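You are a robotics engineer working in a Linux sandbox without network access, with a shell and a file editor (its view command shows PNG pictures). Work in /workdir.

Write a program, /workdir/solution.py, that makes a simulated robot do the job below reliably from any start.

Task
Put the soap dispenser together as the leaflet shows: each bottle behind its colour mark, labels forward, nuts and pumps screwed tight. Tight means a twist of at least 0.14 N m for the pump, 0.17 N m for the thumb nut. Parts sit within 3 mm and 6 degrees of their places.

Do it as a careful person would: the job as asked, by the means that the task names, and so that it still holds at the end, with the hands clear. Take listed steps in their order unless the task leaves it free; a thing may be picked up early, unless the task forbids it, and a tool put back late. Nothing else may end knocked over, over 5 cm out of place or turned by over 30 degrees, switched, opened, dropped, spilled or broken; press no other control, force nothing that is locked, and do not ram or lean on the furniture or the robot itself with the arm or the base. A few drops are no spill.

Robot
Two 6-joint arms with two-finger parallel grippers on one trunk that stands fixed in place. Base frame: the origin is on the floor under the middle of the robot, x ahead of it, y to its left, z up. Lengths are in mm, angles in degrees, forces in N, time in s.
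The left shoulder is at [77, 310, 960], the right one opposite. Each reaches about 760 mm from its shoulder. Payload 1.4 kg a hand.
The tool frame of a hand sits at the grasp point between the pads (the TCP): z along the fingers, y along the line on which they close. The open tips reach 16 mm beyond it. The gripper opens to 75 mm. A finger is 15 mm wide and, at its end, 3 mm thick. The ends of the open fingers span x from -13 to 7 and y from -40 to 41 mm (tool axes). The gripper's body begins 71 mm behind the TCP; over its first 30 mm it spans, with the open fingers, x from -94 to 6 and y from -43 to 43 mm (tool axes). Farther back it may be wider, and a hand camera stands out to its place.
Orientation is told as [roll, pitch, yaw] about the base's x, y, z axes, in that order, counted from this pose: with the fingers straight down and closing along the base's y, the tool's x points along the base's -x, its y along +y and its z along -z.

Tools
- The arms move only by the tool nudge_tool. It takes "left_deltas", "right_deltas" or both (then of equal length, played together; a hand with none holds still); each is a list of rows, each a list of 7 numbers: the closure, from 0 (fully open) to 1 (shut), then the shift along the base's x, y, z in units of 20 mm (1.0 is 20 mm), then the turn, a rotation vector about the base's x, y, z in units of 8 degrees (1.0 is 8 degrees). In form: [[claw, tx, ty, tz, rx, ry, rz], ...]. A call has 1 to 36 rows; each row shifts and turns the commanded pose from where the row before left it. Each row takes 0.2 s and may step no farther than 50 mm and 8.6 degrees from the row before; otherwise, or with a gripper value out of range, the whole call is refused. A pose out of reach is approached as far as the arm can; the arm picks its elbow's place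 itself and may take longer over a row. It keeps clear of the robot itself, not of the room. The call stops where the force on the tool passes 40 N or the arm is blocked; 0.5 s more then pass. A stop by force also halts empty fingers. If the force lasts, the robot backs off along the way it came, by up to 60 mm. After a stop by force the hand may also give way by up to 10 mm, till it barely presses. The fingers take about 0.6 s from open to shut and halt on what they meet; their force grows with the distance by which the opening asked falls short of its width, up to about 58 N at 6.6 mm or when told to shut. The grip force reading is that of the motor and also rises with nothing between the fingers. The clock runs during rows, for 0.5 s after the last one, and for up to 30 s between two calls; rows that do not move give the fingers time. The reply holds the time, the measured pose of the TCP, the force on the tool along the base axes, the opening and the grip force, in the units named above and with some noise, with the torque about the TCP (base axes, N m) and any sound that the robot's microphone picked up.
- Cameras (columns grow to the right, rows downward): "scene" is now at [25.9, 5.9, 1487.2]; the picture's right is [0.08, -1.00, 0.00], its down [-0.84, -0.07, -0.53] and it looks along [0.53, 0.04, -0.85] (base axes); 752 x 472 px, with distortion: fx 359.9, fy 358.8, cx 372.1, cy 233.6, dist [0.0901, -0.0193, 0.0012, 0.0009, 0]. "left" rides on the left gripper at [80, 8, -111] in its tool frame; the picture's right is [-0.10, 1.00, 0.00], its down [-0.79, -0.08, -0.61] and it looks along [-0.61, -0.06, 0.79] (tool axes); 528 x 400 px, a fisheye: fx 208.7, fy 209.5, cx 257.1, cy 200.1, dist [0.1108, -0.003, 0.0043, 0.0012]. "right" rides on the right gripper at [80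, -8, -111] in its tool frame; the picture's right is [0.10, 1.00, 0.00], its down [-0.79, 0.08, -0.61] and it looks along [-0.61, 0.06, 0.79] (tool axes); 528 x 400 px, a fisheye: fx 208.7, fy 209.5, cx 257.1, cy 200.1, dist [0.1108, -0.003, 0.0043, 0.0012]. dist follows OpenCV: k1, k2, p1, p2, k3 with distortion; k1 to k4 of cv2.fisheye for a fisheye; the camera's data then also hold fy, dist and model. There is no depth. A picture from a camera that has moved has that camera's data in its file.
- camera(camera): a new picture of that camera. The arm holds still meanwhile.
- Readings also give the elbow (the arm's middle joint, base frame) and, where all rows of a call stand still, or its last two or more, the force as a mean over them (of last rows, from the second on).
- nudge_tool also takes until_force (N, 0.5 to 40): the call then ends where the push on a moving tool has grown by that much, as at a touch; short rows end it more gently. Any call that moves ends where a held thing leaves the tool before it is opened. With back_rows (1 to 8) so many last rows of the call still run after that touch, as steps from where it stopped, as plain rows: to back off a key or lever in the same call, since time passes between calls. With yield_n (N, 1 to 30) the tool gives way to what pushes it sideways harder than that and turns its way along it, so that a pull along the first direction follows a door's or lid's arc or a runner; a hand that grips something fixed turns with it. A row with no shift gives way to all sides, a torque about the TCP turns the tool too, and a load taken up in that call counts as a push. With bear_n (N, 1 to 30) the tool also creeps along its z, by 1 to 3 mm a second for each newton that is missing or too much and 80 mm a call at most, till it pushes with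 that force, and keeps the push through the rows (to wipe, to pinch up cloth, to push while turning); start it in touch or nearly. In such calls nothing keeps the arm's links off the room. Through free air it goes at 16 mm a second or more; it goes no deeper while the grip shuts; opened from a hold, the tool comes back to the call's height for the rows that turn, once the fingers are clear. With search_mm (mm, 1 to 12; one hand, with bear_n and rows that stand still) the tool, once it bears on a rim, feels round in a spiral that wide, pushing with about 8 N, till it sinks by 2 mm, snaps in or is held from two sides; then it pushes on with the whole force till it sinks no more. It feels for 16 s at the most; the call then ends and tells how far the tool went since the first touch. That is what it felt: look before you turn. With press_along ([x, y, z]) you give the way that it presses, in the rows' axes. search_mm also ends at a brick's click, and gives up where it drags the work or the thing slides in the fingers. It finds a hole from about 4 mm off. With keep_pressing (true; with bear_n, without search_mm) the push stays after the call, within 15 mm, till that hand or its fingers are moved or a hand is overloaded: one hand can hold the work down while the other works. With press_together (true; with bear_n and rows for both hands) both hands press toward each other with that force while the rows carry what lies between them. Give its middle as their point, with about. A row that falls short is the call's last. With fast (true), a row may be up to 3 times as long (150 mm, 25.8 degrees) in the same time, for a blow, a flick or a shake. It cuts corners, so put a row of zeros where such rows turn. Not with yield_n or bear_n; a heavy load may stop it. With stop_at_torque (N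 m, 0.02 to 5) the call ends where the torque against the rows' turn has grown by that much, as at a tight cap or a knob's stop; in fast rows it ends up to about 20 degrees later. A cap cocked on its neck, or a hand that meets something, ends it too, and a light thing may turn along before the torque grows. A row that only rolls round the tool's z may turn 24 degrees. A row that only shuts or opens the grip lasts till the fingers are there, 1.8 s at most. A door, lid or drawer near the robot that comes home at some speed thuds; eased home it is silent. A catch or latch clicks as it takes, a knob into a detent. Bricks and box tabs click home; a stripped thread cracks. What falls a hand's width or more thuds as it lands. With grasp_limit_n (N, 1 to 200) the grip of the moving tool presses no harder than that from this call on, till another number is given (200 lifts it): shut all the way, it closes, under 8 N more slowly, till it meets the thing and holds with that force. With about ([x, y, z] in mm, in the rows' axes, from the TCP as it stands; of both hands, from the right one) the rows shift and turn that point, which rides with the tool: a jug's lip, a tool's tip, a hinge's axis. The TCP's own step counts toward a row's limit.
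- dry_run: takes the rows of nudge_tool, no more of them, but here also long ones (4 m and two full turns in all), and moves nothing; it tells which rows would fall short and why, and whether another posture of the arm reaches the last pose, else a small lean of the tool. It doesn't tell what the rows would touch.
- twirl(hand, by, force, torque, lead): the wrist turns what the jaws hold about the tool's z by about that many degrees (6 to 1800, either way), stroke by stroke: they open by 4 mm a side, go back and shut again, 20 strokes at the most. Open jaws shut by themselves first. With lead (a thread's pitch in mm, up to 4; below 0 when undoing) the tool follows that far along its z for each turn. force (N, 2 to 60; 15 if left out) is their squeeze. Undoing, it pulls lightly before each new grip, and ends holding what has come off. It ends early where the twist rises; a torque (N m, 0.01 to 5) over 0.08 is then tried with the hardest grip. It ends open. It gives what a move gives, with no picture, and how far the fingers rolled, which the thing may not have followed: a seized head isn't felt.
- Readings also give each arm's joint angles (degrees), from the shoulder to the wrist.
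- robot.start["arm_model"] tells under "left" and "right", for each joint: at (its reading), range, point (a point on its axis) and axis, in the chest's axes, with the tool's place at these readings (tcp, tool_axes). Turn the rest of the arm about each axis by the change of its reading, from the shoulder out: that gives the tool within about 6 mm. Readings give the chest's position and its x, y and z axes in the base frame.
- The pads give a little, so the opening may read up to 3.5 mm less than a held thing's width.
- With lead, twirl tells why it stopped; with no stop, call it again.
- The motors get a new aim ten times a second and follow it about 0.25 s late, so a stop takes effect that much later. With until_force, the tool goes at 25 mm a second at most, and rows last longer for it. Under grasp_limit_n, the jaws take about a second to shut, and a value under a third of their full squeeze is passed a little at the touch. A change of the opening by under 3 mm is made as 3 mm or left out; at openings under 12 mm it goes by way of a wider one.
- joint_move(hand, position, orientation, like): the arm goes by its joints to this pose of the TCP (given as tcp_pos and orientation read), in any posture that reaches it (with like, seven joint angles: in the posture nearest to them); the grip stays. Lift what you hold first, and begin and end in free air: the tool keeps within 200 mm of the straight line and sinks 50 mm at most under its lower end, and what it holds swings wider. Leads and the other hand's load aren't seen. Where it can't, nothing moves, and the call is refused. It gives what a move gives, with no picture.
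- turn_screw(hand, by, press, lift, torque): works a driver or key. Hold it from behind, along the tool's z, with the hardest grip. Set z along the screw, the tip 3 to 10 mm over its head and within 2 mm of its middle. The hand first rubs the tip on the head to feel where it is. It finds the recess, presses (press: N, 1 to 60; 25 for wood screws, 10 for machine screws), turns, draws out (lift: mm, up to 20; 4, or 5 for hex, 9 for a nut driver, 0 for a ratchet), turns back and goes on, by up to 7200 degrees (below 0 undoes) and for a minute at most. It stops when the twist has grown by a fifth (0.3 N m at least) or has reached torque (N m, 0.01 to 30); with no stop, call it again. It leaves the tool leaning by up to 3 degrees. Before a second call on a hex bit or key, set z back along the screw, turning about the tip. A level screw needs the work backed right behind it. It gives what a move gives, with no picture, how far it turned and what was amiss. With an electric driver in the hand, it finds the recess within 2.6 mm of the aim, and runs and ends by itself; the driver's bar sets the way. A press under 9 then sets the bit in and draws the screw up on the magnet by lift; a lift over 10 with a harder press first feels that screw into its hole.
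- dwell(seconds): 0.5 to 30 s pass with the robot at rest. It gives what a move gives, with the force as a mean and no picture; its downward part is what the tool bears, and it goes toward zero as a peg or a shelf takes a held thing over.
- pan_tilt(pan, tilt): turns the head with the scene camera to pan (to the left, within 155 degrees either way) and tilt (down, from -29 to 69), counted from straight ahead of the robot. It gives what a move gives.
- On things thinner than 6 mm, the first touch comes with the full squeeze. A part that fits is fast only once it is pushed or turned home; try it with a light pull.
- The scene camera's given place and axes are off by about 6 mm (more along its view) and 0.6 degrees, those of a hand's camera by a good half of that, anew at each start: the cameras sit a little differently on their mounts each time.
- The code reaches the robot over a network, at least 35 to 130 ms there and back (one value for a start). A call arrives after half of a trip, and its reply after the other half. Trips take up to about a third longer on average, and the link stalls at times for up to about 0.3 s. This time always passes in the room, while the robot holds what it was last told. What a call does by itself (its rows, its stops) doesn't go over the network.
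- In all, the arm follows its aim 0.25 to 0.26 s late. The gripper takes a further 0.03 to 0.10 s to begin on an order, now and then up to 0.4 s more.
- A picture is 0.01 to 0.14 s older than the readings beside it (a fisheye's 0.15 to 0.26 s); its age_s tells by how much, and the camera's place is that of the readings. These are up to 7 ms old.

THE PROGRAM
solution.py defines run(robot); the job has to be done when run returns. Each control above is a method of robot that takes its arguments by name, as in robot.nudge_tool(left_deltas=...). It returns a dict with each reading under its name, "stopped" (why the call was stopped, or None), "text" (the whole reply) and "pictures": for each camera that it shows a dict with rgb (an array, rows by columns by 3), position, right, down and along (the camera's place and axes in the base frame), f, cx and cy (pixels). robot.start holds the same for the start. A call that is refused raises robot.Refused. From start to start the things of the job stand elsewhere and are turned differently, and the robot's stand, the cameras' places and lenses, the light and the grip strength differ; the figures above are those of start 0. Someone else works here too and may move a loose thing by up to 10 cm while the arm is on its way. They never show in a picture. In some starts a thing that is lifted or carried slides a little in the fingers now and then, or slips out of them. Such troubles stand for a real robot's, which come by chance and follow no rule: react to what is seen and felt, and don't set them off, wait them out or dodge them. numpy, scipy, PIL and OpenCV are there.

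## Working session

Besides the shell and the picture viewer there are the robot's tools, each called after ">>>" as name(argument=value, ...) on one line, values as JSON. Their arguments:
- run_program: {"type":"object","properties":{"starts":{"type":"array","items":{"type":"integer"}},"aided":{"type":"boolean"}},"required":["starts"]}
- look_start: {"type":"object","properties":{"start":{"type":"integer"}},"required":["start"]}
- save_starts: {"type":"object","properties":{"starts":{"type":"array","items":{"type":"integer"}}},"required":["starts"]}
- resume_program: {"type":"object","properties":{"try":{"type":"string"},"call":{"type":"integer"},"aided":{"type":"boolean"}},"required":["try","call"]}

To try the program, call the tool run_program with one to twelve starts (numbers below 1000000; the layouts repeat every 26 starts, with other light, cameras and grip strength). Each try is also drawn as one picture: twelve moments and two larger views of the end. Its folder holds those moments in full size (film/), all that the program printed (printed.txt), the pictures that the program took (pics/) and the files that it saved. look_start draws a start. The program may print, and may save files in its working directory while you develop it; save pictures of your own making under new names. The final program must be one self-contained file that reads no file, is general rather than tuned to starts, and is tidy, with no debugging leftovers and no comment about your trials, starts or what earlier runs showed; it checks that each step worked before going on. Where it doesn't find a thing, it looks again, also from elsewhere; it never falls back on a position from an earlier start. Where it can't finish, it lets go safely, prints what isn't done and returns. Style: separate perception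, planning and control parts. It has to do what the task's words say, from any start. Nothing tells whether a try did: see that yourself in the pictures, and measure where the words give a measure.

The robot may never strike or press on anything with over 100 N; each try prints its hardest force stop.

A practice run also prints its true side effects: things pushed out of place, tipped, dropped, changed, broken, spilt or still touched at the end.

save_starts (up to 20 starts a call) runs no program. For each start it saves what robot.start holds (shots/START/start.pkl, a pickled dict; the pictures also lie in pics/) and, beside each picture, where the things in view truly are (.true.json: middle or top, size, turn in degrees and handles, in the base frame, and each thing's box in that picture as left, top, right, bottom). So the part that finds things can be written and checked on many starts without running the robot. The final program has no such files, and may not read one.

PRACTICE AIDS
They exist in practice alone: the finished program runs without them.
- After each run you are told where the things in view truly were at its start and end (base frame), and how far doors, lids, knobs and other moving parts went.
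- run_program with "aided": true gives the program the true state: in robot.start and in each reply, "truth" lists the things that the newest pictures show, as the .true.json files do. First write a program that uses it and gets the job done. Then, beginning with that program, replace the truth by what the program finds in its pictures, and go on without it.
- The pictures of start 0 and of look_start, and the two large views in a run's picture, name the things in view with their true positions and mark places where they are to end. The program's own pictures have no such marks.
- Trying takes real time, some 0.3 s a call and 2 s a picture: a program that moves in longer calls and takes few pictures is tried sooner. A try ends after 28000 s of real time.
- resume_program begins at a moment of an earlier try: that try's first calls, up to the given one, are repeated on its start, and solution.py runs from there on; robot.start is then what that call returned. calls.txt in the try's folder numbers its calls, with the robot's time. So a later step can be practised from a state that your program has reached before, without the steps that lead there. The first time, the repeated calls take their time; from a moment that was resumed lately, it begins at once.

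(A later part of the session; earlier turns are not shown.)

```bash
cd /workdir; cat src/m6_plan.py
```

```text
# ==================================================================================================
# Planning: grasps, routes, views and the holder's place
# ==================================================================================================

FINGER_SECTIONS = ((16, -6, 2.5), (6, -14, 4), (-4, -23, 5.5), (-14, -32, 7), (-28, -44, 13),
                   (-44, -60, 20), (-62, -78, 25))        # z, least x and thickness of a finger
CRUISE = 910.0            # at this height an empty hand passes over any part, wherever that has got to
FULL_OPENING = 75.0
STEEPEST = 66.0           # the most that a hand leans

# How a kind of part is handled. A grip is a point and a yaw in the part's frame, and a lean to the
# side. The pads bear so far beyond the TCP. The hand lines up so far above the grip, lifts the part
# by so much, and opens so wide to take it and to let it go.
Kind = namedtuple("Kind", "grips tilts pad width force above lift opening")
KINDS = {
    "holder": Kind([((0, ROW - 27, 30), yaw, 0) for yaw in (0, 180)]
                   + [((x, ROW, 30), yaw, 0) for x in (-PITCH / 2, PITCH / 2) for yaw in (90, 270)],
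                   range(0, 31, 10), 8, 5.0, 200, 20, 22, 23),
    "bottle": Kind([((0, 0, 105), yaw, 0) for yaw in range(0, 360, 15)], range(0, 41, 8), 6, 21.6, 30, 28, 35, 40),
    "plate": Kind([((0, 0, 2), yaw, 0) for yaw in (0, 180)], range(0, 41, 5), 11, 42.0, 40, 16, 40, 55),
    "nut": Kind([((0, 0, 11.5), yaw, 0) for yaw in range(0, 360, 30)], range(0, 41, 10), 9, 24.0, 40, 18, 40, 42),
    "pump": Kind([((0, 0, 13), yaw, 0) for yaw in (90, 270, 75, 105, 255, 285)], range(10, 46, 5),
                 10, 29.6, 35, 25, 72, 46),
    "pan": Kind([((0, 0, 12.5), yaw, side) for side in (0, -16, 16) for yaw in (0, 180)], range(-10, 31, 10),
                12, 40.0, 25, 22, 40, 48)}


def all_round(heights, step):
    return [((0, 0, z), yaw, 0) for z in heights for yaw in range(0, 360, step)]


def either_way(least, most):
    return [sense * tilt for tilt in range(least, most + 1, 10) for sense in (-1, 1)]


# More ways to take a part, for when it has fallen or stands awkwardly.
RESCUES = {
    "bottle": [Kind(all_round((35, 70), 90), either_way(20, 140), 6, 2 * BOTTLE_HALF, 25, 42, 45, 70),
               KINDS["bottle"]._replace(grips=all_round((106,), 15), tilts=either_way(0, 90), lift=45)],
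    "plate": [KINDS["plate"]._replace(grips=[((x, 0, 2), yaw, 0) for x in range(-72, 73, 24) for yaw in (0, 180)],
                                      tilts=either_way(0, 60)),
              Kind([((x, 0, 2), yaw, 0) for x in (-PITCH / 2, PITCH / 2) for yaw in (90, 270)],      # through two holes
                   either_way(0, 40), 14, 38.0, 40, 16, 40, 50)],
    "nut": [KINDS["nut"]._replace(grips=all_round((10,), 30), tilts=either_way(0, 180), above=22)],
    "pump": [KINDS["pump"]._replace(grips=all_round((12,), 15), tilts=either_way(20, 110), above=30, opening=58)],
    "pan": [KINDS["pan"]._replace(grips=[((x, 0, 10), yaw, 0) for x in (0, -30, 30) for yaw in (0, 180)],
                                  tilts=either_way(0, 60), opening=56)]}
PAN_RUB = KINDS["pan"]._replace(pad=16, opening=14)

# A screwed part's pitch, its height in the holder when tight, and how much higher its thread starts. It is turned
# by a grip so far up, in steps no larger than the chunk near the end. For the way back the open hand rises by so much.
Thread = namedtuple("Thread", "pitch seat start grip pad tilts chunk rise")
THREADS = {"nut": Thread(1.0, POST_TOP + PLATE[2], 5.5, 11.5, 9, (0, 10, 20), 18, 0),
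           "pump": Thread(3.3, 109.7, 6.8, 15, 12, (10, 15, 20), 13, 38)}

Way = namedtuple("Way", "seat poses cost")    # where a part is to end, and the poses that lead there
# A take's grasp is the tool's pose in the part's frame; the pads turn the part square as they shut.
Take = namedtuple("Take", "rating hand kind grasp square")
Plan = namedtuple("Plan", Take._fields + ("way",))
Strokes = namedtuple("Strokes", "hand tilt first last")


def kind_of(name):
    return KINDS[family(name)]


def hand_points(opening):
    """Points on the fingers, the gripper's body and the camera, in the tool frame."""
    fingers = [(x, side * (opening / 2 + out), z) for z, least, thick in FINGER_SECTIONS for side in (-1, 1)
               for x in np.linspace(least, 8, 2 + (8 - least) // 14)
               for out in (0, np.interp(x, (least, -6), (min(thick, 3 - z / 6), thick)) if least < -6 else thick)]
    return np.vstack([fingers, grid(np.linspace(-94, 6, 9), np.linspace(-45, 45, 7), [-71, -86, -101, -140]),
                      grid([30, 45, 60, 75, 90, 104], [-28, -14, 0, 14, 28], [-92, -135])])


def comfort(world, hand, tools, points, solids):
    """How well an arm can take these tool poses: 0 at best, minus infinity if out of reach or blocked."""
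    steepest = np.arccos(min(1.0, *(-tool[2, 2] for tool in tools))) / DEGREE
    if steepest > STEEPEST:
        return -np.inf
    room = 15.0
    for tool in tools:
        room = min(room, joint_room(world.motor_joints(hand, tool)))
        if room < 2:
            return -np.inf
    at_tips = points[:, 2] > -20
    body, tips = (clearance(np.vstack([carry(tool, some) for tool in tools]), solids)
                  for some in (points[~at_tips], points[at_tips]))
    if body < 1 or tips < -6:
        return -np.inf
    return room - 15 + min(body - 15, 0) + min(tips - 3, 0) - 0.5 * max(steepest - 45, 0)


def grasp_pose(point, yaw, tilt, pad):
    """The tool pose that has its pads, so far beyond the TCP, on this point.

    The fingers close along y turned by the yaw. They tilt about that line, so the pads stay upright.
    """
    return upright(*point, yaw) @ turned(y=-tilt) @ DOWN @ moved(z=-pad)


def way_up(tool):
    """The direction nearest to the vertical in which open fingers pass a part without sweeping across it."""
    up = AXES[2] - tool[2, 1] * tool[:3, 1]
    return up / (length(up) + 1e-9)


def work_area(world):
    """A function that tells how far points lie outside the holder, the boards and the table between them."""
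    corners = [carry(world.pose(name), grid([-1, 1], [-1, 1], [0]) * (BASE if name == "holder" else BOARD))[:, :2]
               for name in world.shapes if name not in PARTS]
    hull = cv2.convexHull(np.vstack(corners).astype(np.float32))[:, 0]
    sides = np.roll(hull, -1, 0) - hull
    outward = sides[:, ::-1] * (1, -1) / length(sides)[:, None]
    return lambda points: (points[..., :2] @ outward.T - (hull * outward).sum(1)).max(-1)


def overhang(beyond, tool, points):
    """The cost of a hand reaching low over the edge of the work area, where unknown things stand."""
    points = carry(tool, points)
    return 0.15 * max(0, beyond(points[points[:, 2] < tool[2, 3] + 60]).max())


def takes(world, name, kinds):
    """The grasps by which a hand can get at a part, the best first."""
    pose, solids, beyond, found = world.pose(name), world.solids(), work_area(world), []
    for kind in kinds:
        points = hand_points(kind.opening)
        for (point, yaw, side), tilt, hand in itertools.product(kind.grips, kind.tilts, SIDE):
            square = grasp_pose(point, yaw, tilt, kind.pad)
            grasp = about(point, turned(x=side)) @ square
            tool = pose @ grasp
            above = moved(*way_up(tool) * max(kind.lift, kind.above + 15)) @ tool
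            rating = comfort(world, hand, [above, tool], points, solids)
            if rating > -np.inf:
                rating -= 0.15 * lean(pose @ square) + 55 * abs(tool[2, 1]) + overhang(beyond, tool, points)
                rating -= 0.3 * abs(point[0]) * (name in PARTS)
                found.append(Take(rating, hand, kind, grasp, square))
    return sorted(found, key=lambda take: -take.rating)


def choose_grasp(world, name, ways, kinds):
    """The take and the way that suit both the place where a part is and where it is to go, or None."""
    others, beyond, best, plan = world.solids(name), work_area(world), -np.inf, None
    ways = [way for way in ways if name == "holder" or clearance(carry(way.poses[0], world.shapes[name].points), others) > 6]
    for take in takes(world, name, kinds):
        points = hand_points(take.kind.opening)
        for way in ways:
            if take.rating - way.cost > best + 1:
                tools = [pose @ take.square for pose in way.poses]
                total = take.rating - way.cost + comfort(world, take.hand, tools, points, others)
                if total > best and total - overhang(beyond, tools[-1], points) > best:
                    best, plan = total - overhang(beyond, tools[-1], points), Plan(*take, way)
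    return plan


def resting_ways(world, name):
    """Ways down to free places: upright or, as a stopgap, lying with its top to the side or toward the robot."""
    shape, here, beyond = world.shapes[name], world.pose(name)[:3, 3], work_area(world)
    others, free = world.solids(name), []
    hand = min(SIDE, key=lambda hand: length(here - shoulder(hand)))

    def effort(spot):
        return 0.02 * length(spot - here) + 0.03 * abs(length(spot[:2] - shoulder(hand)[:2]) - 330)

    for spot in sorted(grid(np.arange(200, 560, 20), np.arange(-400, 640, 20), [TABLE]), key=effort):
        if len(free) < 10 and beyond(spot) < -25 and all(length(spot - other) > 45 for other in free):
            around = spot + grid([-22, 22], [-22, 22], [0])
            levels = {ground(world, point) for point in around}
            if len(levels) == 1 and clearance(around + (0, 0, max(levels) - TABLE + 12), others) > 11:
                free.append(spot)
    stances = [(turned(z=yaw), 0.0) for yaw in range(0, 360, 20) if family(name) != "pump"]
    if family(name) in ("bottle", "nut", "pump"):
        stances += [(turned(z=yaw) @ turned(y=-90) @ turned(z=spin), 60 + abs(abs(yaw) - 45) / 3)
                    for yaw in range(-120, 121, 20) for spin in range(0, 360, 90)]
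    ways = []
    for spot, (stance, cost) in itertools.product(free, stances):
        pose = upright(*spot[:2], 0, bearing(hand, spot)) @ stance @ moved(*-shape.middle)
        pose = moved(z=ground(world, spot) - carry(pose, shape.points)[:, 2].min()) @ pose
        if clearance(carry(moved(z=12) @ pose, shape.points), others) > 11:
            ways.append(Way(pose, [moved(z=45) @ pose, pose], cost + effort(spot)))
    return sorted(ways, key=lambda way: way.cost)


def choose_strokes(world, name):
    """The hand, tilt and range of yaws that give the longest strokes round a screwed part."""
    thread, others = THREADS[family(name)], world.solids(name)
    middle, points = world.pose(name)[:3, 3], hand_points(kind_of(name).opening)
    heights = (middle[2] + thread.grip + max(thread.rise, 20), TABLE + thread.seat + thread.grip)
    best, strokes = 0.0, None
    for hand in SIDE:
        for tilt in thread.tilts:
            run = []
            for yaw in bearing(hand, middle) + np.arange(-130, 131, 5):
                tools = [grasp_pose((*middle[:2], z), yaw, tilt, thread.pad) for z in heights]
                run = run + [yaw] if comfort(world, hand, tools, points, others) > -22 else []
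                if run and run[-1] - run[0] - 1.5 * tilt > best:
                    best, strokes = run[-1] - run[0] - 1.5 * tilt, Strokes(hand, tilt, run[-1], run[0])
    if strokes is None:
        raise Trouble(f"no hand can turn the {name}")
    return strokes


def to_polar(hand, pose):
    """A tool pose as radius, bearing and height about the shoulder, and yaw against that bearing, pitch and roll."""
    (roll, pitch, yaw), way = orientation(pose), bearing(hand, pose[:3, 3])
    return np.array([length(pose[:2, 3] - shoulder(hand)[:2]), way, pose[2, 3], wrap(yaw - way), pitch, roll])


def from_polar(hand, polar):
    radius, way, z, yaw, pitch, roll = polar
    return (upright(*shoulder(hand)[:2], z, way) @ upright(radius, 0, 0, yaw)
            @ turned(y=pitch) @ turned(x=roll) @ DOWN)


def polar_line(a, b, step):
    span = max(length(np.r_[b[0] - a[0], (b[1] - a[1]) * 7, b[2] - a[2]]), 4 * abs(b[3:] - a[3:]).max())
    return [a + (b - a) * share for share in eased(1 + int(span / step))]


def parking_pose(hand):
    return from_polar(hand, (290, 62 * SIDE[hand], 985, 0, -12, 0))


def plan_route(world, hand, goal):
    """Tool poses, one for each row, that lead up from where the hand is, across, and down to the goal."""
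    held, points = world.held(hand), hand_points(world.openings[hand])
    if held:
        points = np.vstack([points, carry(world.pose(held, hand), world.shapes[held].points)])
    solids = world.solids(held)
    ends = [to_polar(hand, world.pose(hand)), to_polar(hand, goal)]
    needed = min(1.5, joint_room(world.joints[hand]) - 1)

    def reachable(polar):
        return joint_room(world.motor_joints(hand, from_polar(hand, polar))) > needed

    def raised(polar, z):
        while polar[2] + 1 < z and reachable(polar + min(10, z - polar[2]) * np.eye(6)[2]):
            polar = polar + min(10, z - polar[2]) * np.eye(6)[2]
        return polar

    def rate(stops):
        line = stops[:1] + [polar for a, b in zip(stops, stops[1:]) for polar in polar_line(a, b, 14)]
        if not all(map(reachable, line[1:-1])):
            return -np.inf
        return clearance(np.vstack([carry(from_polar(hand, polar), points) for polar in line]), solids)

    lowest = max(ends[0][2], ends[1][2])
    levels = [(z, raised(ends[0], z), raised(ends[1], z)) for z in lowest + np.arange(0, max(20, 1030 - lowest), 20)]
    enough = min(GOOD_CLEARANCE, *(rate([end]) for end in levels[-1][1:])) - 2
    if length(goal[:2, 3] - world.pose(hand)[:2, 3]) > 50:
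        levels.sort(key=lambda level: max(0, CRUISE - level[0]))

    def choices():
        for _, a, b in levels:
            yield [a, b]
        chance = np.random.default_rng(0)
        for _ in range(600):
            z, a, b = levels[chance.integers(len(levels))]
            middle = a + (b - a) * chance.uniform(0, 1, 6)
            middle += chance.uniform((-110, -15, 0, 0, -15, -15), (30, 15, 0, 0, 15, 15))
            middle[2] = z
            yield [a, middle, b]

    best, stops = -np.inf, None
    for count, choice in enumerate(choices()):
        rating = rate(choice)
        if rating > best + 1:
            best, stops = rating, choice
        if best > max(enough - count / 25, min(3, enough)):
            break
    if best < min(3, enough):
        raise Trouble(f"there is no clear way for the {hand} arm")
    stops = [ends[0], *stops, ends[1]]
    return [from_polar(hand, polar) for a, b in zip(stops, stops[1:]) if abs(a - b).max() > 0.01
            for polar in polar_line(a, b, 22)]


def viewing_pose(hand, point, tilt, spin):
    """A tool pose at this point, with the fingers tilted away from the shoulder and spun about their length."""
    return upright(*point, bearing(hand, point)) @ turned(y=-tilt) @ turned(z=spin) @ DOWN


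def choose_view(watch, hand, place, worth):
    """The tool pose near a place whose view is worth most. It stays on the near side of the farthest part."""
    world = watch.world
    farthest = max(pose[0, 3] for _, pose in world.solids())
    points = grid(place[0] + np.arange(-160, 81, 60), place[1] + np.arange(-140, 141, 70), [880, 940])
    tools = [viewing_pose(hand, point, tilt, spin) for point in points[points[:, 0] < farthest]
             for tilt in (0, 20) for spin in (0, -50, 50, -100, 100)]
    tools = [tool for tool in tools if joint_room(joints_at(hand, tool)) > 10]
    worths = np.array([worth(watch.imagine(hand, tool)) for tool in tools])
    for i in np.argsort(-worths, kind="stable"):
        if worths[i] > 0 and clearance(carry(tools[i], hand_points(FULL_OPENING)), world.solids()) > 22:
            return tools[i]
    return None


def spots(places, points):
    """Where points of the holder would lie for each of many places (x, y, yaw)."""
    cos, sin = np.cos(places[:, 2:] * DEGREE), np.sin(places[:, 2:] * DEGREE)
    x, y = np.transpose(points)
    return np.stack([places[:, :1] + cos * x - sin * y, places[:, 1:2] + sin * x + cos * y], -1)


def reach_margin(places):
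    """By how much each place of the holder is within reach of both arms.

    The left arm has to turn upright over the necks and studs. The right arm has to reach them with
    its hand tilted, and it holds the plate best where that points at its shoulder.
    """
    row = spots(places, grid([-POST, -PITCH, 0, PITCH, POST], [ROW]))
    rays = row - shoulder("right")[:2]
    left, right = length(row - shoulder("left")[:2]), length(rays)
    askew = abs(wrap(np.arctan2(rays[:, 2, 1], rays[:, 2, 0]) / DEGREE - places[:, 2], 180))
    return np.min([560 - right[:, 1:4].max(1), 590 - right.max(1), 595 - askew - right[:, 2],
                   450 - left[:, 1:4].max(1), 490 - left.max(1), left.min(1) - 220], 0)


def choose_holder_place(world):
    """The nearest pose of the holder that both arms reach well, on the free table between the boards."""
    pose = world.pose("holder")
    here = np.array([*pose[:2, 3], heading(pose)])
    rim = np.vstack([grid(np.linspace(-1, 1, 9), [-1, 1]), grid([-1, 1], [-0.5, 0, 0.5])]) * BASE[:2]
    others = [name for name in world.shapes if name != "holder" and world.parent(name) is None]

    def gaps(places):
        points = np.pad(spots(places, rim).reshape(-1, 2), ((0, 0), (0, 1)))
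        each = [world.shapes[name].gap(carry(inverse(world.pose(name)), points) * (1, 1, 0) + (0, 0, 4))
                for name in others]
        return np.min(each, 0).reshape(len(places), -1).min(1)

    places = here + grid(np.arange(-200, 101, 10), np.arange(-140, 141, 10), np.arange(-90, 91, 6))
    effort = length(places[:, :2] - here[:2]) + 2 * abs(places[:, 2] - here[2])
    ratings = np.minimum(reach_margin(places), 15) - 0.03 * effort
    ratings[work_area(world)(spots(places, rim)).max(1) > 15] = -np.inf
    tight = min(8, gaps(here[None])[0] - 2)
    for some in np.array_split(places[np.argsort(-ratings)[:np.isfinite(ratings).sum()]], 200):
        free = gaps(some) > 12
        for share in (0.2, 0.4, 0.6, 0.8):
            free &= gaps(here + (some - here) * share) > tight
        if free.any():
            x, y, yaw = some[free.argmax()]
            return upright(x, y, TABLE, yaw)
    return pose
```

```bash
cd /workdir; cat src/m7_arm.py src/m8_hands.py | head -c 29500
```

```text
# ==================================================================================================
# Control: one arm
# ==================================================================================================

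TRAVEL_STEP = np.array([4.0, 4, 4, 6, 6, 8])      # degrees of each joint in one row
BACKSWING = np.array([0.9, 0.9, 0.9, 0.9, 1.2, 1.2])
FRICTION = np.array([[-0.38, -1.2, -0.85, -0.7, -0.65, -0.57], [0.38, 1.0, 0.7, 0.55, 0.6, 0.57]])


def joint_line(start, end):
    count = max(2, int(np.ceil((abs(end - start) / TRAVEL_STEP).max())))
    return [start + (end - start) * share for share in eased(count)]


def straight_line(start, end, step):
    span = max(length(end[:3, 3] - start[:3, 3]), 2.5 * length(turn_vector(inverse(start) @ end)))
    return [blend(start, end, share) for share in eased(max(2, int(np.ceil(span / step))))]


class Arm:
    """One arm. It is sent to true poses; the world model turns them into motor angles.

    A joint stops short of its command by its friction, so each command leads by what that joint
    was last seen to trail in that direction.
    """

    def __init__(self, robot, world, hand):
        self.robot, self.world, self.hand = robot, world, hand
        self.reply = robot.start
        self.command = read_pose(robot.start, hand)
        self.aim = self.joints.copy()
        self.way = np.ones(6)
        self.trail, self.unloaded_trail = FRICTION.copy(), FRICTION.copy()
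        self.closure = 0.0

    @property
    def joints(self):
        return self.world.joints[self.hand]

    @property
    def pose(self):
        return self.world.pose(self.hand)

    @property
    def opening(self):
        return self.reply[self.hand + "_gripper_width"]

    @property
    def twist(self):
        """The torque (N m) against a clockwise turn about the vertical."""
        return self.reply[self.hand + "_wrist_torque"][2]

    def _send(self, commands, rest, play, **options):
        """Play commanded joint angles, one row each unless a step is too long for a row."""
        rows = []
        for joints in commands:
            pose = tool_at(self.hand, np.clip(joints, LOWEST - 1, HIGHEST + 1))
            shift, turn = pose[:3, 3] - self.command[:3, 3], turn_vector(pose @ inverse(self.command))
            count = 1 + int(max(length(shift) / 49, length(turn) / 8.5))
            shift, turn = np.round(shift / count, 1), np.round(turn / count, 2)     # as the robot rounds them
            rows += [[self.closure, *(shift / 20).tolist(), *(turn / 8).tolist()]] * count
            self.command = frame(rotation(count * turn) @ self.command[:3, :3], self.command[:3, 3] + count * shift)
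        rows += [[self.closure] + [0.0] * 6] * rest
        for first in range(0, len(rows), 36):
            self._read(self.robot.nudge_tool(**{self.hand + "_deltas": rows[first:first + 36]}, **options), play)

    def _read(self, reply, play):
        self.reply, reading = reply, read_pose(reply, self.hand)
        self.world.arm_moved(self.hand, joints_at(self.hand, reading), play, self.opening)
        if reply["stopped"]:
            self.command, self.aim = reading, self.joints.copy()
            raise Trouble(f"the {self.hand} arm was stopped: {reply['stopped']}")

    def _restate_command(self):
        """Rows are relative. If the free arm is farther off than friction explains, name the commanded pose."""
        off = joints_at(self.hand, self.command) - self.joints
        if max((FRICTION[0] - off).max(), (off - FRICTION[1]).max()) > 0.8:
            with contextlib.suppress(self.robot.Refused):
                self._read(self.robot.joint_move(hand=self.hand, position=self.command[:3, 3].tolist(),
                                                 orientation=orientation(self.command).tolist(),
                                                 like=list(self.reply[self.hand + "_joint angles"])),
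                           self.world.play[self.hand])

    def _follow(self, path, free):
        """Go through these motor angles. In free air, learn from where the joints end."""
        play, commands, run = self.world.play[self.hand], [], np.zeros(6)
        for joints in path:
            onward = (joints - self.aim) * self.way
            step = self.way * np.where(onward > -0.1, np.maximum(onward, 0), onward)
            run = np.where(step * self.way < 0, 0, run) + abs(step)
            self.way = np.where(step * self.way < 0, -self.way, self.way)
            self.aim = self.aim + step
            play = np.clip(play + step / 0.2, -1, 1)
            commands.append(self.aim + self.trail[(self.way > 0).astype(int), range(6)])
        self._send(commands, 2 + free, play)
        if free and self.closure < 1:
            self._restate_command()
        if free:
            lag = np.clip(self.aim - self.joints, -1, 1)
            self.trail[(self.way > 0).astype(int), range(6)] += 0.6 * (run > 0.6) * lag
            self.trail = np.clip(self.trail, FRICTION - 1.6, FRICTION + 1.6)

    def _motor_joints(self, pose, play=np.zeros(6)):
        joints = self.world.motor_joints(self.hand, pose, play)
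        if joint_room(joints) < min(-2, joint_room(self.joints) - 2):
            raise Trouble(f"a pose is out of the {self.hand} arm's reach")
        return joints

    def move(self, poses, free=True):
        self._follow([self._motor_joints(pose) for pose in poses], free)

    def slide(self, start, end, step=5.0, free=True):
        self.move(straight_line(start, end, step), free)

    def withdraw(self, shift):
        """Move by this shift, or as much of it as is within reach. Returns by how much the arm fell short of that."""
        poses = [self.pose, *straight_line(self.pose, moved(*shift) @ self.pose, 9.0)]
        rooms = [joint_room(self.world.motor_joints(self.hand, pose)) for pose in poses[1:]]
        poses = poses[:1 + (np.minimum.accumulate(rooms) > 0).sum()]
        self.move(poses[1:], free=self.closure < 1)
        return length(poses[-1][:3, 3] - self.pose[:3, 3])

    def settle(self, pose):
        """Come to a pose from a little above it, with every joint moving, so that none is left stuck."""
        way = self._motor_joints(pose) - self.world.motor_joints(self.hand, moved(z=12) @ pose)
        way = np.where(abs(way) > 0.25, np.sign(way), (1, 1, 1, 1, -1, 1)) * np.maximum(abs(way), BACKSWING)
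        end = self._motor_joints(pose, np.sign(way))
        self._follow(joint_line(self.aim, end - way) + [end - way * share for share in np.linspace(1, 0, 5)], True)

    def relax(self):
        """Stop pushing on what the hand touches."""
        slack = self.joints + FRICTION.mean(0)
        self._send(joint_line(joints_at(self.hand, self.command), slack), 2, self.world.play[self.hand])
        self.aim = self.joints.copy()

    def open(self, opening):
        closure = float(np.clip(1 - opening / FULL_OPENING, 0, 1))
        if closure != self.closure:
            if self.closure == 1:
                self.trail = self.unloaded_trail.copy()
            self.closure = closure
            self._send([], 3, self.world.play[self.hand])

    def shut(self, force):
        self.closure, self.unloaded_trail = 1.0, self.trail.copy()
        self._send([], 3, self.world.play[self.hand], grasp_limit_n=force)


# ==================================================================================================
# Control: handling parts under the hand cameras
# ==================================================================================================

PADS = np.array([[0, -15, 8], [0, 15, 8]])        # points of the tool by which it is lined up
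SWAY = (0.5, 0.2, 0.5, 0.5, 1.0, 0.5)             # how far a held part may settle in the grip unseen
SEATED = (1.0, 1.0, 1.5, 1.5, 1.5, 1.5)           # how far a part that was let go may be off
TIGHT = 0.25              # N m over the twist of free running: well above what either part needs

# A part goes in from a hover, where it is lined up so closely (mm). Each step then lowers it to a
# depth, and it has to get below a height to count as having gone in. All are counted from its seat.
Feed = namedtuple("Feed", "hover within steps")

# A collar's way onto a neck: how far it is ahead of its seat, how high over it, and how much it is tipped.
NECK_TOP = BASE[2] + BOTTLE_TOP - THREADS["pump"].seat
HOOK_STOPS = ((-3.8, NECK_TOP + 5, 9), (-3.8, NECK_TOP - 6, 9), (5, NECK_TOP - 7, 9), (2, NECK_TOP - 10, 0), (0, -2, 0))


def circling(pose, middle, radius):
    """Poses that go twice round a small circle about a pose while they rock about the vertical."""
    angles = np.linspace(0, 4 * np.pi, 19)[1:]
    radii = radius * np.sqrt(abs(np.sin(angles / 4)))
    return [moved(r * np.cos(a), r * np.sin(a)) @ about(middle, turned(z=0.6 * r * np.sin(1.5 * a))) @ pose
            for a, r in zip(angles, radii)]


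def steps_to(start, end):
    """Angles from just after the start to the end, close enough for one row each."""
    return np.linspace(start, end, 2 + int(abs(end - start) / 7.5))[1:]


class Hands:
    """Both arms: travelling, lining up, taking, feeding in and letting go."""

    def __init__(self, robot, world, watch):
        self.world, self.watch = world, watch
        self.arms = {hand: Arm(robot, world, hand) for hand in SIDE}
        self.parked = set()
        self.kinds = {name: kind_of(name) for name in ("holder", *PARTS)}     # how each part was last gripped
        self.sources = {}         # the parent and the pose from which each part was taken

    # ---- getting about

    def park(self, *hands):
        for hand in hands:
            if hand not in self.parked:
                self.arms[hand].move(plan_route(self.world, hand, parking_pose(hand)))
                self.parked.add(hand)

    def travel(self, hand, pose):
        self.park(*(other for other in SIDE if other != hand))
        route = plan_route(self.world, hand, pose)
        self.parked.discard(hand)
        self.arms[hand].move(route)

    def miss(self, name, goal, points):
        errors = carry(self.world.pose(name), points) - carry(goal, points)
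        return max(length(errors[:, :2]).max(), abs(errors[:, 2]).max() / 2)

    def close_in(self, hand, name, goal, points, within):
        """Bring the tool, or the part in it, to a goal by the arm's readings."""
        for tries in range(5):
            if self.miss(name, goal, points) < within * (0.8 + 0.1 * tries):
                return
            self.arms[hand].settle(goal @ self.world.pose(hand, name))
            if tries and self.miss(name, goal, points) > 7:
                raise Trouble(f"something holds the {hand} hand back")

    def line_up(self, hand, name, goal, points, within, *expected):
        """The same under the hand's camera. The goal is a function, as the pictures make it better known."""
        for looks in range(6):
            self.close_in(hand, name, goal(), points, within * (1 + 0.12 * looks))
            self.watch.see(hand, *expected)
            if self.miss(name, goal(), points) < within * (1 + 0.15 * looks):
                return
        raise Trouble(f"the {hand} hand could not be lined up")

    # ---- taking and letting go

    def grips(self, hand, name):
        width = self.kinds[name].width
        return max(0.4 * width, width - 5.5) < self.arms[hand].opening < width + 3

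    def shut_on(self, hand, name, force):
        self.arms[hand].shut(force)
        if not self.grips(hand, name):
            raise Trouble(f"the fingers did not close on the {name}")

    def approach(self, name, take):
        """Line a hand up over a part. Returns a function that gives the tool's pose at a height over the grasp."""
        world, kind, hand = self.world, take.kind, take.hand

        def over(height):
            tool = world.pose(name) @ take.grasp
            return moved(*way_up(tool) * height) @ tool

        self.arms[hand].open(kind.opening)
        self.travel(hand, over(kind.above + 15))
        world.loosen(name, spread_on_plane(1.5, 1.5))
        self.watch.see(hand, name)
        self.line_up(hand, hand, lambda: over(kind.above), PADS, 1.8, name)
        return over

    def grip(self, name, plan):
        arm, over = self.arms[plan.hand], self.approach(name, plan)
        self.kinds[name] = plan.kind
        arm.slide(over(plan.kind.above), over(0))
        if arm.pose[2, 3] > over(7)[2, 3]:
            self.world.loosen(name, spread_on_plane(3, 3))
            raise Trouble(f"a finger met something on its way down to the {name}")
        self.shut_on(plan.hand, name, plan.kind.force)

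    def take(self, name, plan):
        """Grip a part and lift it. The pads square it up; along them it stays as it was met."""
        world, hand, arm = self.world, plan.hand, self.arms[plan.hand]
        self.grip(name, plan)
        self.sources[name] = world.parent(name), world.pose(name, world.parent(name))
        along = (inverse(plan.grasp) @ world.pose(hand, name))[:3, 3] * (1, 0, 1)
        world.put(name, inverse(plan.square @ moved(*along)), (1.5, 1, 1.5, 2, 2, 2), hand)
        self.lift(hand, name)
        self.check_load(hand, name)

    def lift(self, hand, name):
        """Raise a held part, at first only a little. One that does not come off the holder is left on it."""
        world, arm = self.world, self.arms[hand]
        arm.relax()
        start = arm.pose[2, 3]
        arm.withdraw((0, 0, 24))
        if arm.pose[2, 3] < start + 4 and self.grips(hand, name) and is_over_holder(world, world.pose(name)):
            self.let_go(hand, name, "holder", world.pose(name, "holder"), (2, 2, 3, 2, 2, 5))
            raise Trouble(f"the {name} sticks")
        arm.withdraw((0, 0, start + self.kinds[name].lift - arm.pose[2, 3]))

    def check_load(self, hand, name, *expected):
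        if not self.grips(hand, name):
            raise Trouble(f"the {name} slipped out")
        self.world.loosen(name, SWAY)
        self.watch.see(hand, name, *expected)

    def bring(self, hand, name, pose):
        """Carry a part to a pose near the holder, and look there."""
        self.travel(hand, pose @ self.world.pose(hand, name))
        self.world.loosen("holder", spread_on_plane(0.7, 0.3))
        self.check_load(hand, name, "holder")

    def shift(self, hand, name, start, end, step=4.0):
        grip = self.world.pose(hand, name)
        self.arms[hand].slide(start @ grip, end @ grip, step, free=False)

    def let_go(self, hand, name, parent, pose, spread=SEATED):
        """Open the fingers, believe the part to have this pose on its parent, and draw back."""
        arm, kind = self.arms[hand], self.kinds[name]
        arm.relax()
        arm.open(kind.opening)
        self.world.put(name, pose, spread, parent)
        arm.withdraw(way_up(arm.pose) * (kind.above + 17))

    def put_down(self, hand, name, parent, pose):
        """Carry a part to where it rests with this pose on a parent, and leave it there."""
        world, height = self.world, self.kinds[name].lift

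        def over(height):
            return moved(z=height) @ world.pose(parent) @ pose

        self.travel(hand, over(height) @ world.pose(hand, name))
        self.line_up(hand, name, lambda: over(height), world.shapes[name].points, 3)
        self.shift(hand, name, over(height), over(-2))
        self.let_go(hand, name, parent, pose, (3, 3, 1, 2, 2, 3))

    def rub(self, name, take):
        """Press on a part with the fingertips and circle, so that it finds its recess."""
        arm, over = self.arms[take.hand], self.approach(name, take)
        arm.slide(over(take.kind.above), over(-8), free=False)
        arm.move(circling(over(-8), over(0)[:3, 3], 9), free=False)
        arm.withdraw(way_up(arm.pose) * (take.kind.above + 25))
        self.world.loosen(name, (2, 2, 2, 4, 1.5, 1))

    def drag(self, plan):
        """Slide the holder by one of its walls, taking some of its weight off the table."""
        world, arm, kind = self.world, self.arms[plan.hand], KINDS["holder"]
        self.grip("holder", plan)
        grip, goal = world.pose(plan.hand, "holder"), plan.way.seat
        sent, aim = moved(z=kind.lift) @ world.pose("holder"), moved(z=kind.lift) @ goal
        arm.slide(arm.pose, sent @ grip, free=False)
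        try:
            for _ in range(3):
                arm.slide(sent @ grip, aim @ grip, 6, free=False)
                now, sent = arm.pose @ inverse(grip), aim
                shift, turn = np.clip(goal[:2, 3] - now[:2, 3], -12, 12), np.clip(wrap(heading(goal) - heading(now)), -5, 5)
                if length(shift) < 5 and abs(turn) < 3:
                    break
                aim = moved(*shift) @ aim @ turned(z=turn)
            arm.slide(sent @ grip, upright(*now[:2, 3], TABLE - 2, heading(now)) @ grip, free=False)
        finally:
            now = arm.pose @ inverse(grip)
            world.put("holder", upright(*now[:2, 3], TABLE, heading(now)), spread_on_plane(4, 3))
        self.let_go(plan.hand, "holder", None, world.pose("holder"), spread_on_plane(4, 3))
        self.watch.see(plan.hand, "holder")

    # ---- feeding parts in

    def feed(self, hand, name, seat, points, feed):
        """Lower a held part into its seat (a function, as the seat's pose keeps being learnt)."""
        def over(height):
            return moved(z=height) @ seat()

        def goes_in(depth, entered):
            for radius in (0, 1.2, 2.4, 3.6):
                if radius:
                    tool = over(depth - 5 * radius) @ self.world.pose(hand, name)
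                    self.arms[hand].move(circling(tool, seat()[:3, 3], radius), free=False)
                self.check_load(hand, name, "holder")
                if (carry(self.world.pose(name), points) - carry(seat(), points))[:, 2].max() < entered:
                    return True
            return False

        for _ in range(4):
            self.line_up(hand, name, lambda: over(feed.hover), points, feed.within, name, "holder")
            height = feed.hover
            for depth, entered in feed.steps:
                self.shift(hand, name, over(height), over(depth))
                height = depth
                if not goes_in(depth, entered):
                    break
            else:
                return
            self.shift(hand, name, over(height), over(feed.hover))
        raise Trouble(f"the {name} would not go in")

    def hook_on(self, hand, name, seat):
        """Put a pump's collar over a neck. It comes down tipped, so its low side catches on the neck and centres it."""
        axis = self.world.pose(hand)[:3, 1]

        def stop(ahead, height, tip):
            tipped = about(seat()[:3, 3], turned(*-tip * axis)) @ seat()
            return moved(*ahead * np.cross(axis, AXES[2])) @ moved(z=height) @ tipped

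        for _ in range(5):
            self.line_up(hand, name, lambda: stop(*HOOK_STOPS[0]), np.zeros((1, 3)), 1.4, name, "holder")
            for a, b in zip(HOOK_STOPS, HOOK_STOPS[1:]):
                self.shift(hand, name, stop(*a), stop(*b), 3)
            self.check_load(hand, name, "holder")
            if self.world.pose(name)[2, 3] < stop(0, NECK_TOP - 5.5, 0)[2, 3]:
                return
            self.shift(hand, name, stop(*HOOK_STOPS[-1]), stop(0, NECK_TOP + 8, 0))
        raise Trouble(f"the {name} would not go over the neck")

    def leave_on_thread(self, hand, name, seat, depth, angle):
        """Turn a part that is pressed on its thread by this angle, and let go."""
        world, grip = self.world, self.world.pose(hand, name)
        if angle:
            self.arms[hand].move([moved(z=depth) @ seat @ turned(z=-turn) @ grip for turn in steps_to(0, angle)], False)
        pose = inverse(world.pose("holder")) @ moved(z=THREADS[family(name)].start) @ seat
        self.let_go(hand, name, "holder", upright(*pose[:3, 3], heading(world.pose(name, "holder"))), (1, 1, 1.5, 1, 1, 5))

    # ---- getting out of trouble

    def put_back(self, hand, name):
        """Return a held part to where it was taken from."""
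        if self.world.pose(name)[2, 3] < self.world.pose("holder")[2, 3] + 125 + self.kinds[name].lift:
            self.lift(hand, name)
        self.put_down(hand, name, *self.sources[name])

    def set_down(self, hand, name):
        """Lower a held part until it touches something, and let go."""
        arm = self.arms[hand]
        goal = arm.pose
        while arm.pose[2, 3] - goal[2, 3] < 9 and goal[2, 3] > TABLE:
            goal = moved(z=-8) @ goal
            arm.move([goal], free=False)
        self.let_go(hand, name, None, self.world.pose(name))
        self.watch.suspects.add(name)

    def clear(self):
        """Whatever the hands were doing, leave them empty and parked."""
        world = self.world
        for hand, arm in self.arms.items():
            name = world.held(hand)
            for release in (self.put_back, self.set_down):
                if name and world.held(hand) and self.grips(hand, name):
                    with contextlib.suppress(Trouble):
                        release(hand, name)
            if world.held(hand):
                self.watch.lose(name)
            if arm.closure == 1:
                arm.relax()
                arm.open(arm.opening + 16)
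            if hand not in self.parked:
                arm.withdraw((0, 0, 50))
        self.park(*SIDE)


class Screwing:
    """Turns a nut or a pump that stands on its thread, stroke by stroke."""

    def __init__(self, hands, name):
        self.hands, self.world, self.name = hands, hands.world, name
        self.kind, self.thread = kind_of(name), THREADS[family(name)]
        self.hand, self.tilt, self.first, self.last = choose_strokes(self.world, name)
        self.arm, self.hover = hands.arms[self.hand], max(self.thread.rise, self.kind.above)
        self.yaw = None           # of the hand, once it is at the part
        self.free_twists = [0.08]

    @property
    def height(self):
        """How far the part still is over its seat."""
        return self.world.pose(self.name, "holder")[2, 3] - self.thread.seat

    def _around(self, yaw, rise=0.0):
        point = self.world.pose(self.name)[:3, 3] + (0, 0, self.thread.grip + rise)
        return grasp_pose(point, yaw, self.tilt, self.thread.pad)

    def _grip_yaw(self, end, sense):
        """The yaw nearest to one end of the strokes at which a nozzle lies in the gap between the fingers."""
        if self.world.shapes[self.name].period == 1:
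            return end
        off = wrap(sense * (heading(self.world.pose(self.name)) + 90 - end) - 75, 180) + 75
        return end + sense * max(0.0, off - 15)

    def _grip(self, yaw, force):
        hands, arm, rise = self.hands, self.arm, self.thread.rise
        if self.yaw is None:
            rise = self.hover
            arm.open(self.kind.opening)
            hands.travel(self.hand, self._around(yaw, rise + 5))
            hands.watch.see(self.hand, self.name)
        else:
            if rise:
                arm.slide(self._around(self.yaw), self._around(self.yaw, rise), 8)
            arm.move([self._around(turn, rise) for turn in steps_to(self.yaw, yaw)])
        if rise:
            hands.line_up(self.hand, self.hand, lambda: self._around(yaw, rise), PADS, 2.2)
            arm.slide(self._around(yaw, rise), self._around(yaw), 6)
        hands.close_in(self.hand, self.hand, self._around(yaw), PADS, 4)
        hands.shut_on(self.hand, self.name, force)
        self.yaw = yaw

    def _release(self):
        self.arm.relax()
        self.arm.open(self.kind.opening)
        self.hands.watch.see(self.hand)

    def _believe_turned(self, angle, sunk, spread):
        pose = moved(z=-sunk) @ self.world.pose(self.name, "holder") @ turned(z=angle)
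        self.world.put(self.name, pose, spread, "holder")

    def point(self, goal):
        """Raise a part that has not been turned yet off its thread, and set it back with this yaw in the holder."""
        for _ in range(3):
            turn = wrap(goal - heading(self.world.pose(self.name, "holder")))
            if abs(turn) < 3:
                return
            self._grip(self._grip_yaw(self.last, 1) if turn > 0 else self._grip_yaw(self.first, -1), self.kind.force)
            start, end = self.yaw, np.clip(self.yaw + turn, self.last, self.first)
            self.arm.relax()
            self.arm.move([*(self._around(start, z) for z in (2, 4, 6, 7, 7)),
                           *(self._around(yaw, 7) for yaw in steps_to(start, end)),
                           *(self._around(end, z) for z in (7, 5, 3, 1, -1, -3))], free=False)
            self.yaw = end
            self._believe_turned(end - start, 0, (0.5, 0.5, 0.5, 0.5, 0.5, 5))
            self._release()

    def tighten(self):
        """Screw the part down until it resists with the twist that counts as tight."""
        force = 32.0
        for _ in range(int(16 / self.thread.pitch) + 6):
            self._grip(self._grip_yaw(self.first, -1), force)
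            twists = self._stroke()
            self._release()
            if self.height < 1.2 and (twists > TIGHT).sum() > 1:
                self.arm.withdraw((0, 0, self.hover + 8))
                return
            if (twists > TIGHT / 2).sum() > 1:
                if force > 50:
                    break
                force += 10
        raise Trouble(f"the {self.name} did not come tight")

    def _stroke(self):
        """Turn clockwise, in small chunks near the seat. Returns the twists met."""
        arm, thread, start = self.arm, self.thread, self.yaw
        descent = thread.pitch / 360
        free_run = (self.height - 0.7 - 0.4 * thread.pitch) / descent
        followed, twists = 0.0, np.zeros(0)
        while self.yaw > self.last + 2 and (twists > TIGHT).sum() < 2:
            left = free_run - (start - self.yaw)
            free = left > 2 * thread.chunk
            end = max(self.last, self.yaw - (min(90.0, left) if free else thread.chunk / (1 + 0.7 * (twists > TIGHT).any())))
            arm.move([self._around(turn, (turn - start) * descent - 1) for turn in steps_to(self.yaw, end)], free=False)
            twists = np.append(twists, arm.twist - np.median(self.free_twists))
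            if free and twists[-1] < TIGHT:
                self.free_twists.append(arm.twist)
            followed += (self.yaw - end) * (twists[-1] < TIGHT)
            self.yaw = end
        self._believe_turned(-followed, followed * descent, (0.5, 0.5, 0.3 * thread.pitch, 0.3, 0.3, 6))
        return twists
```

```bash
cd /workdir; cat src/m7_arm.py src/m8_hands.py | tail -c +29501
```

```text
(no output)
```

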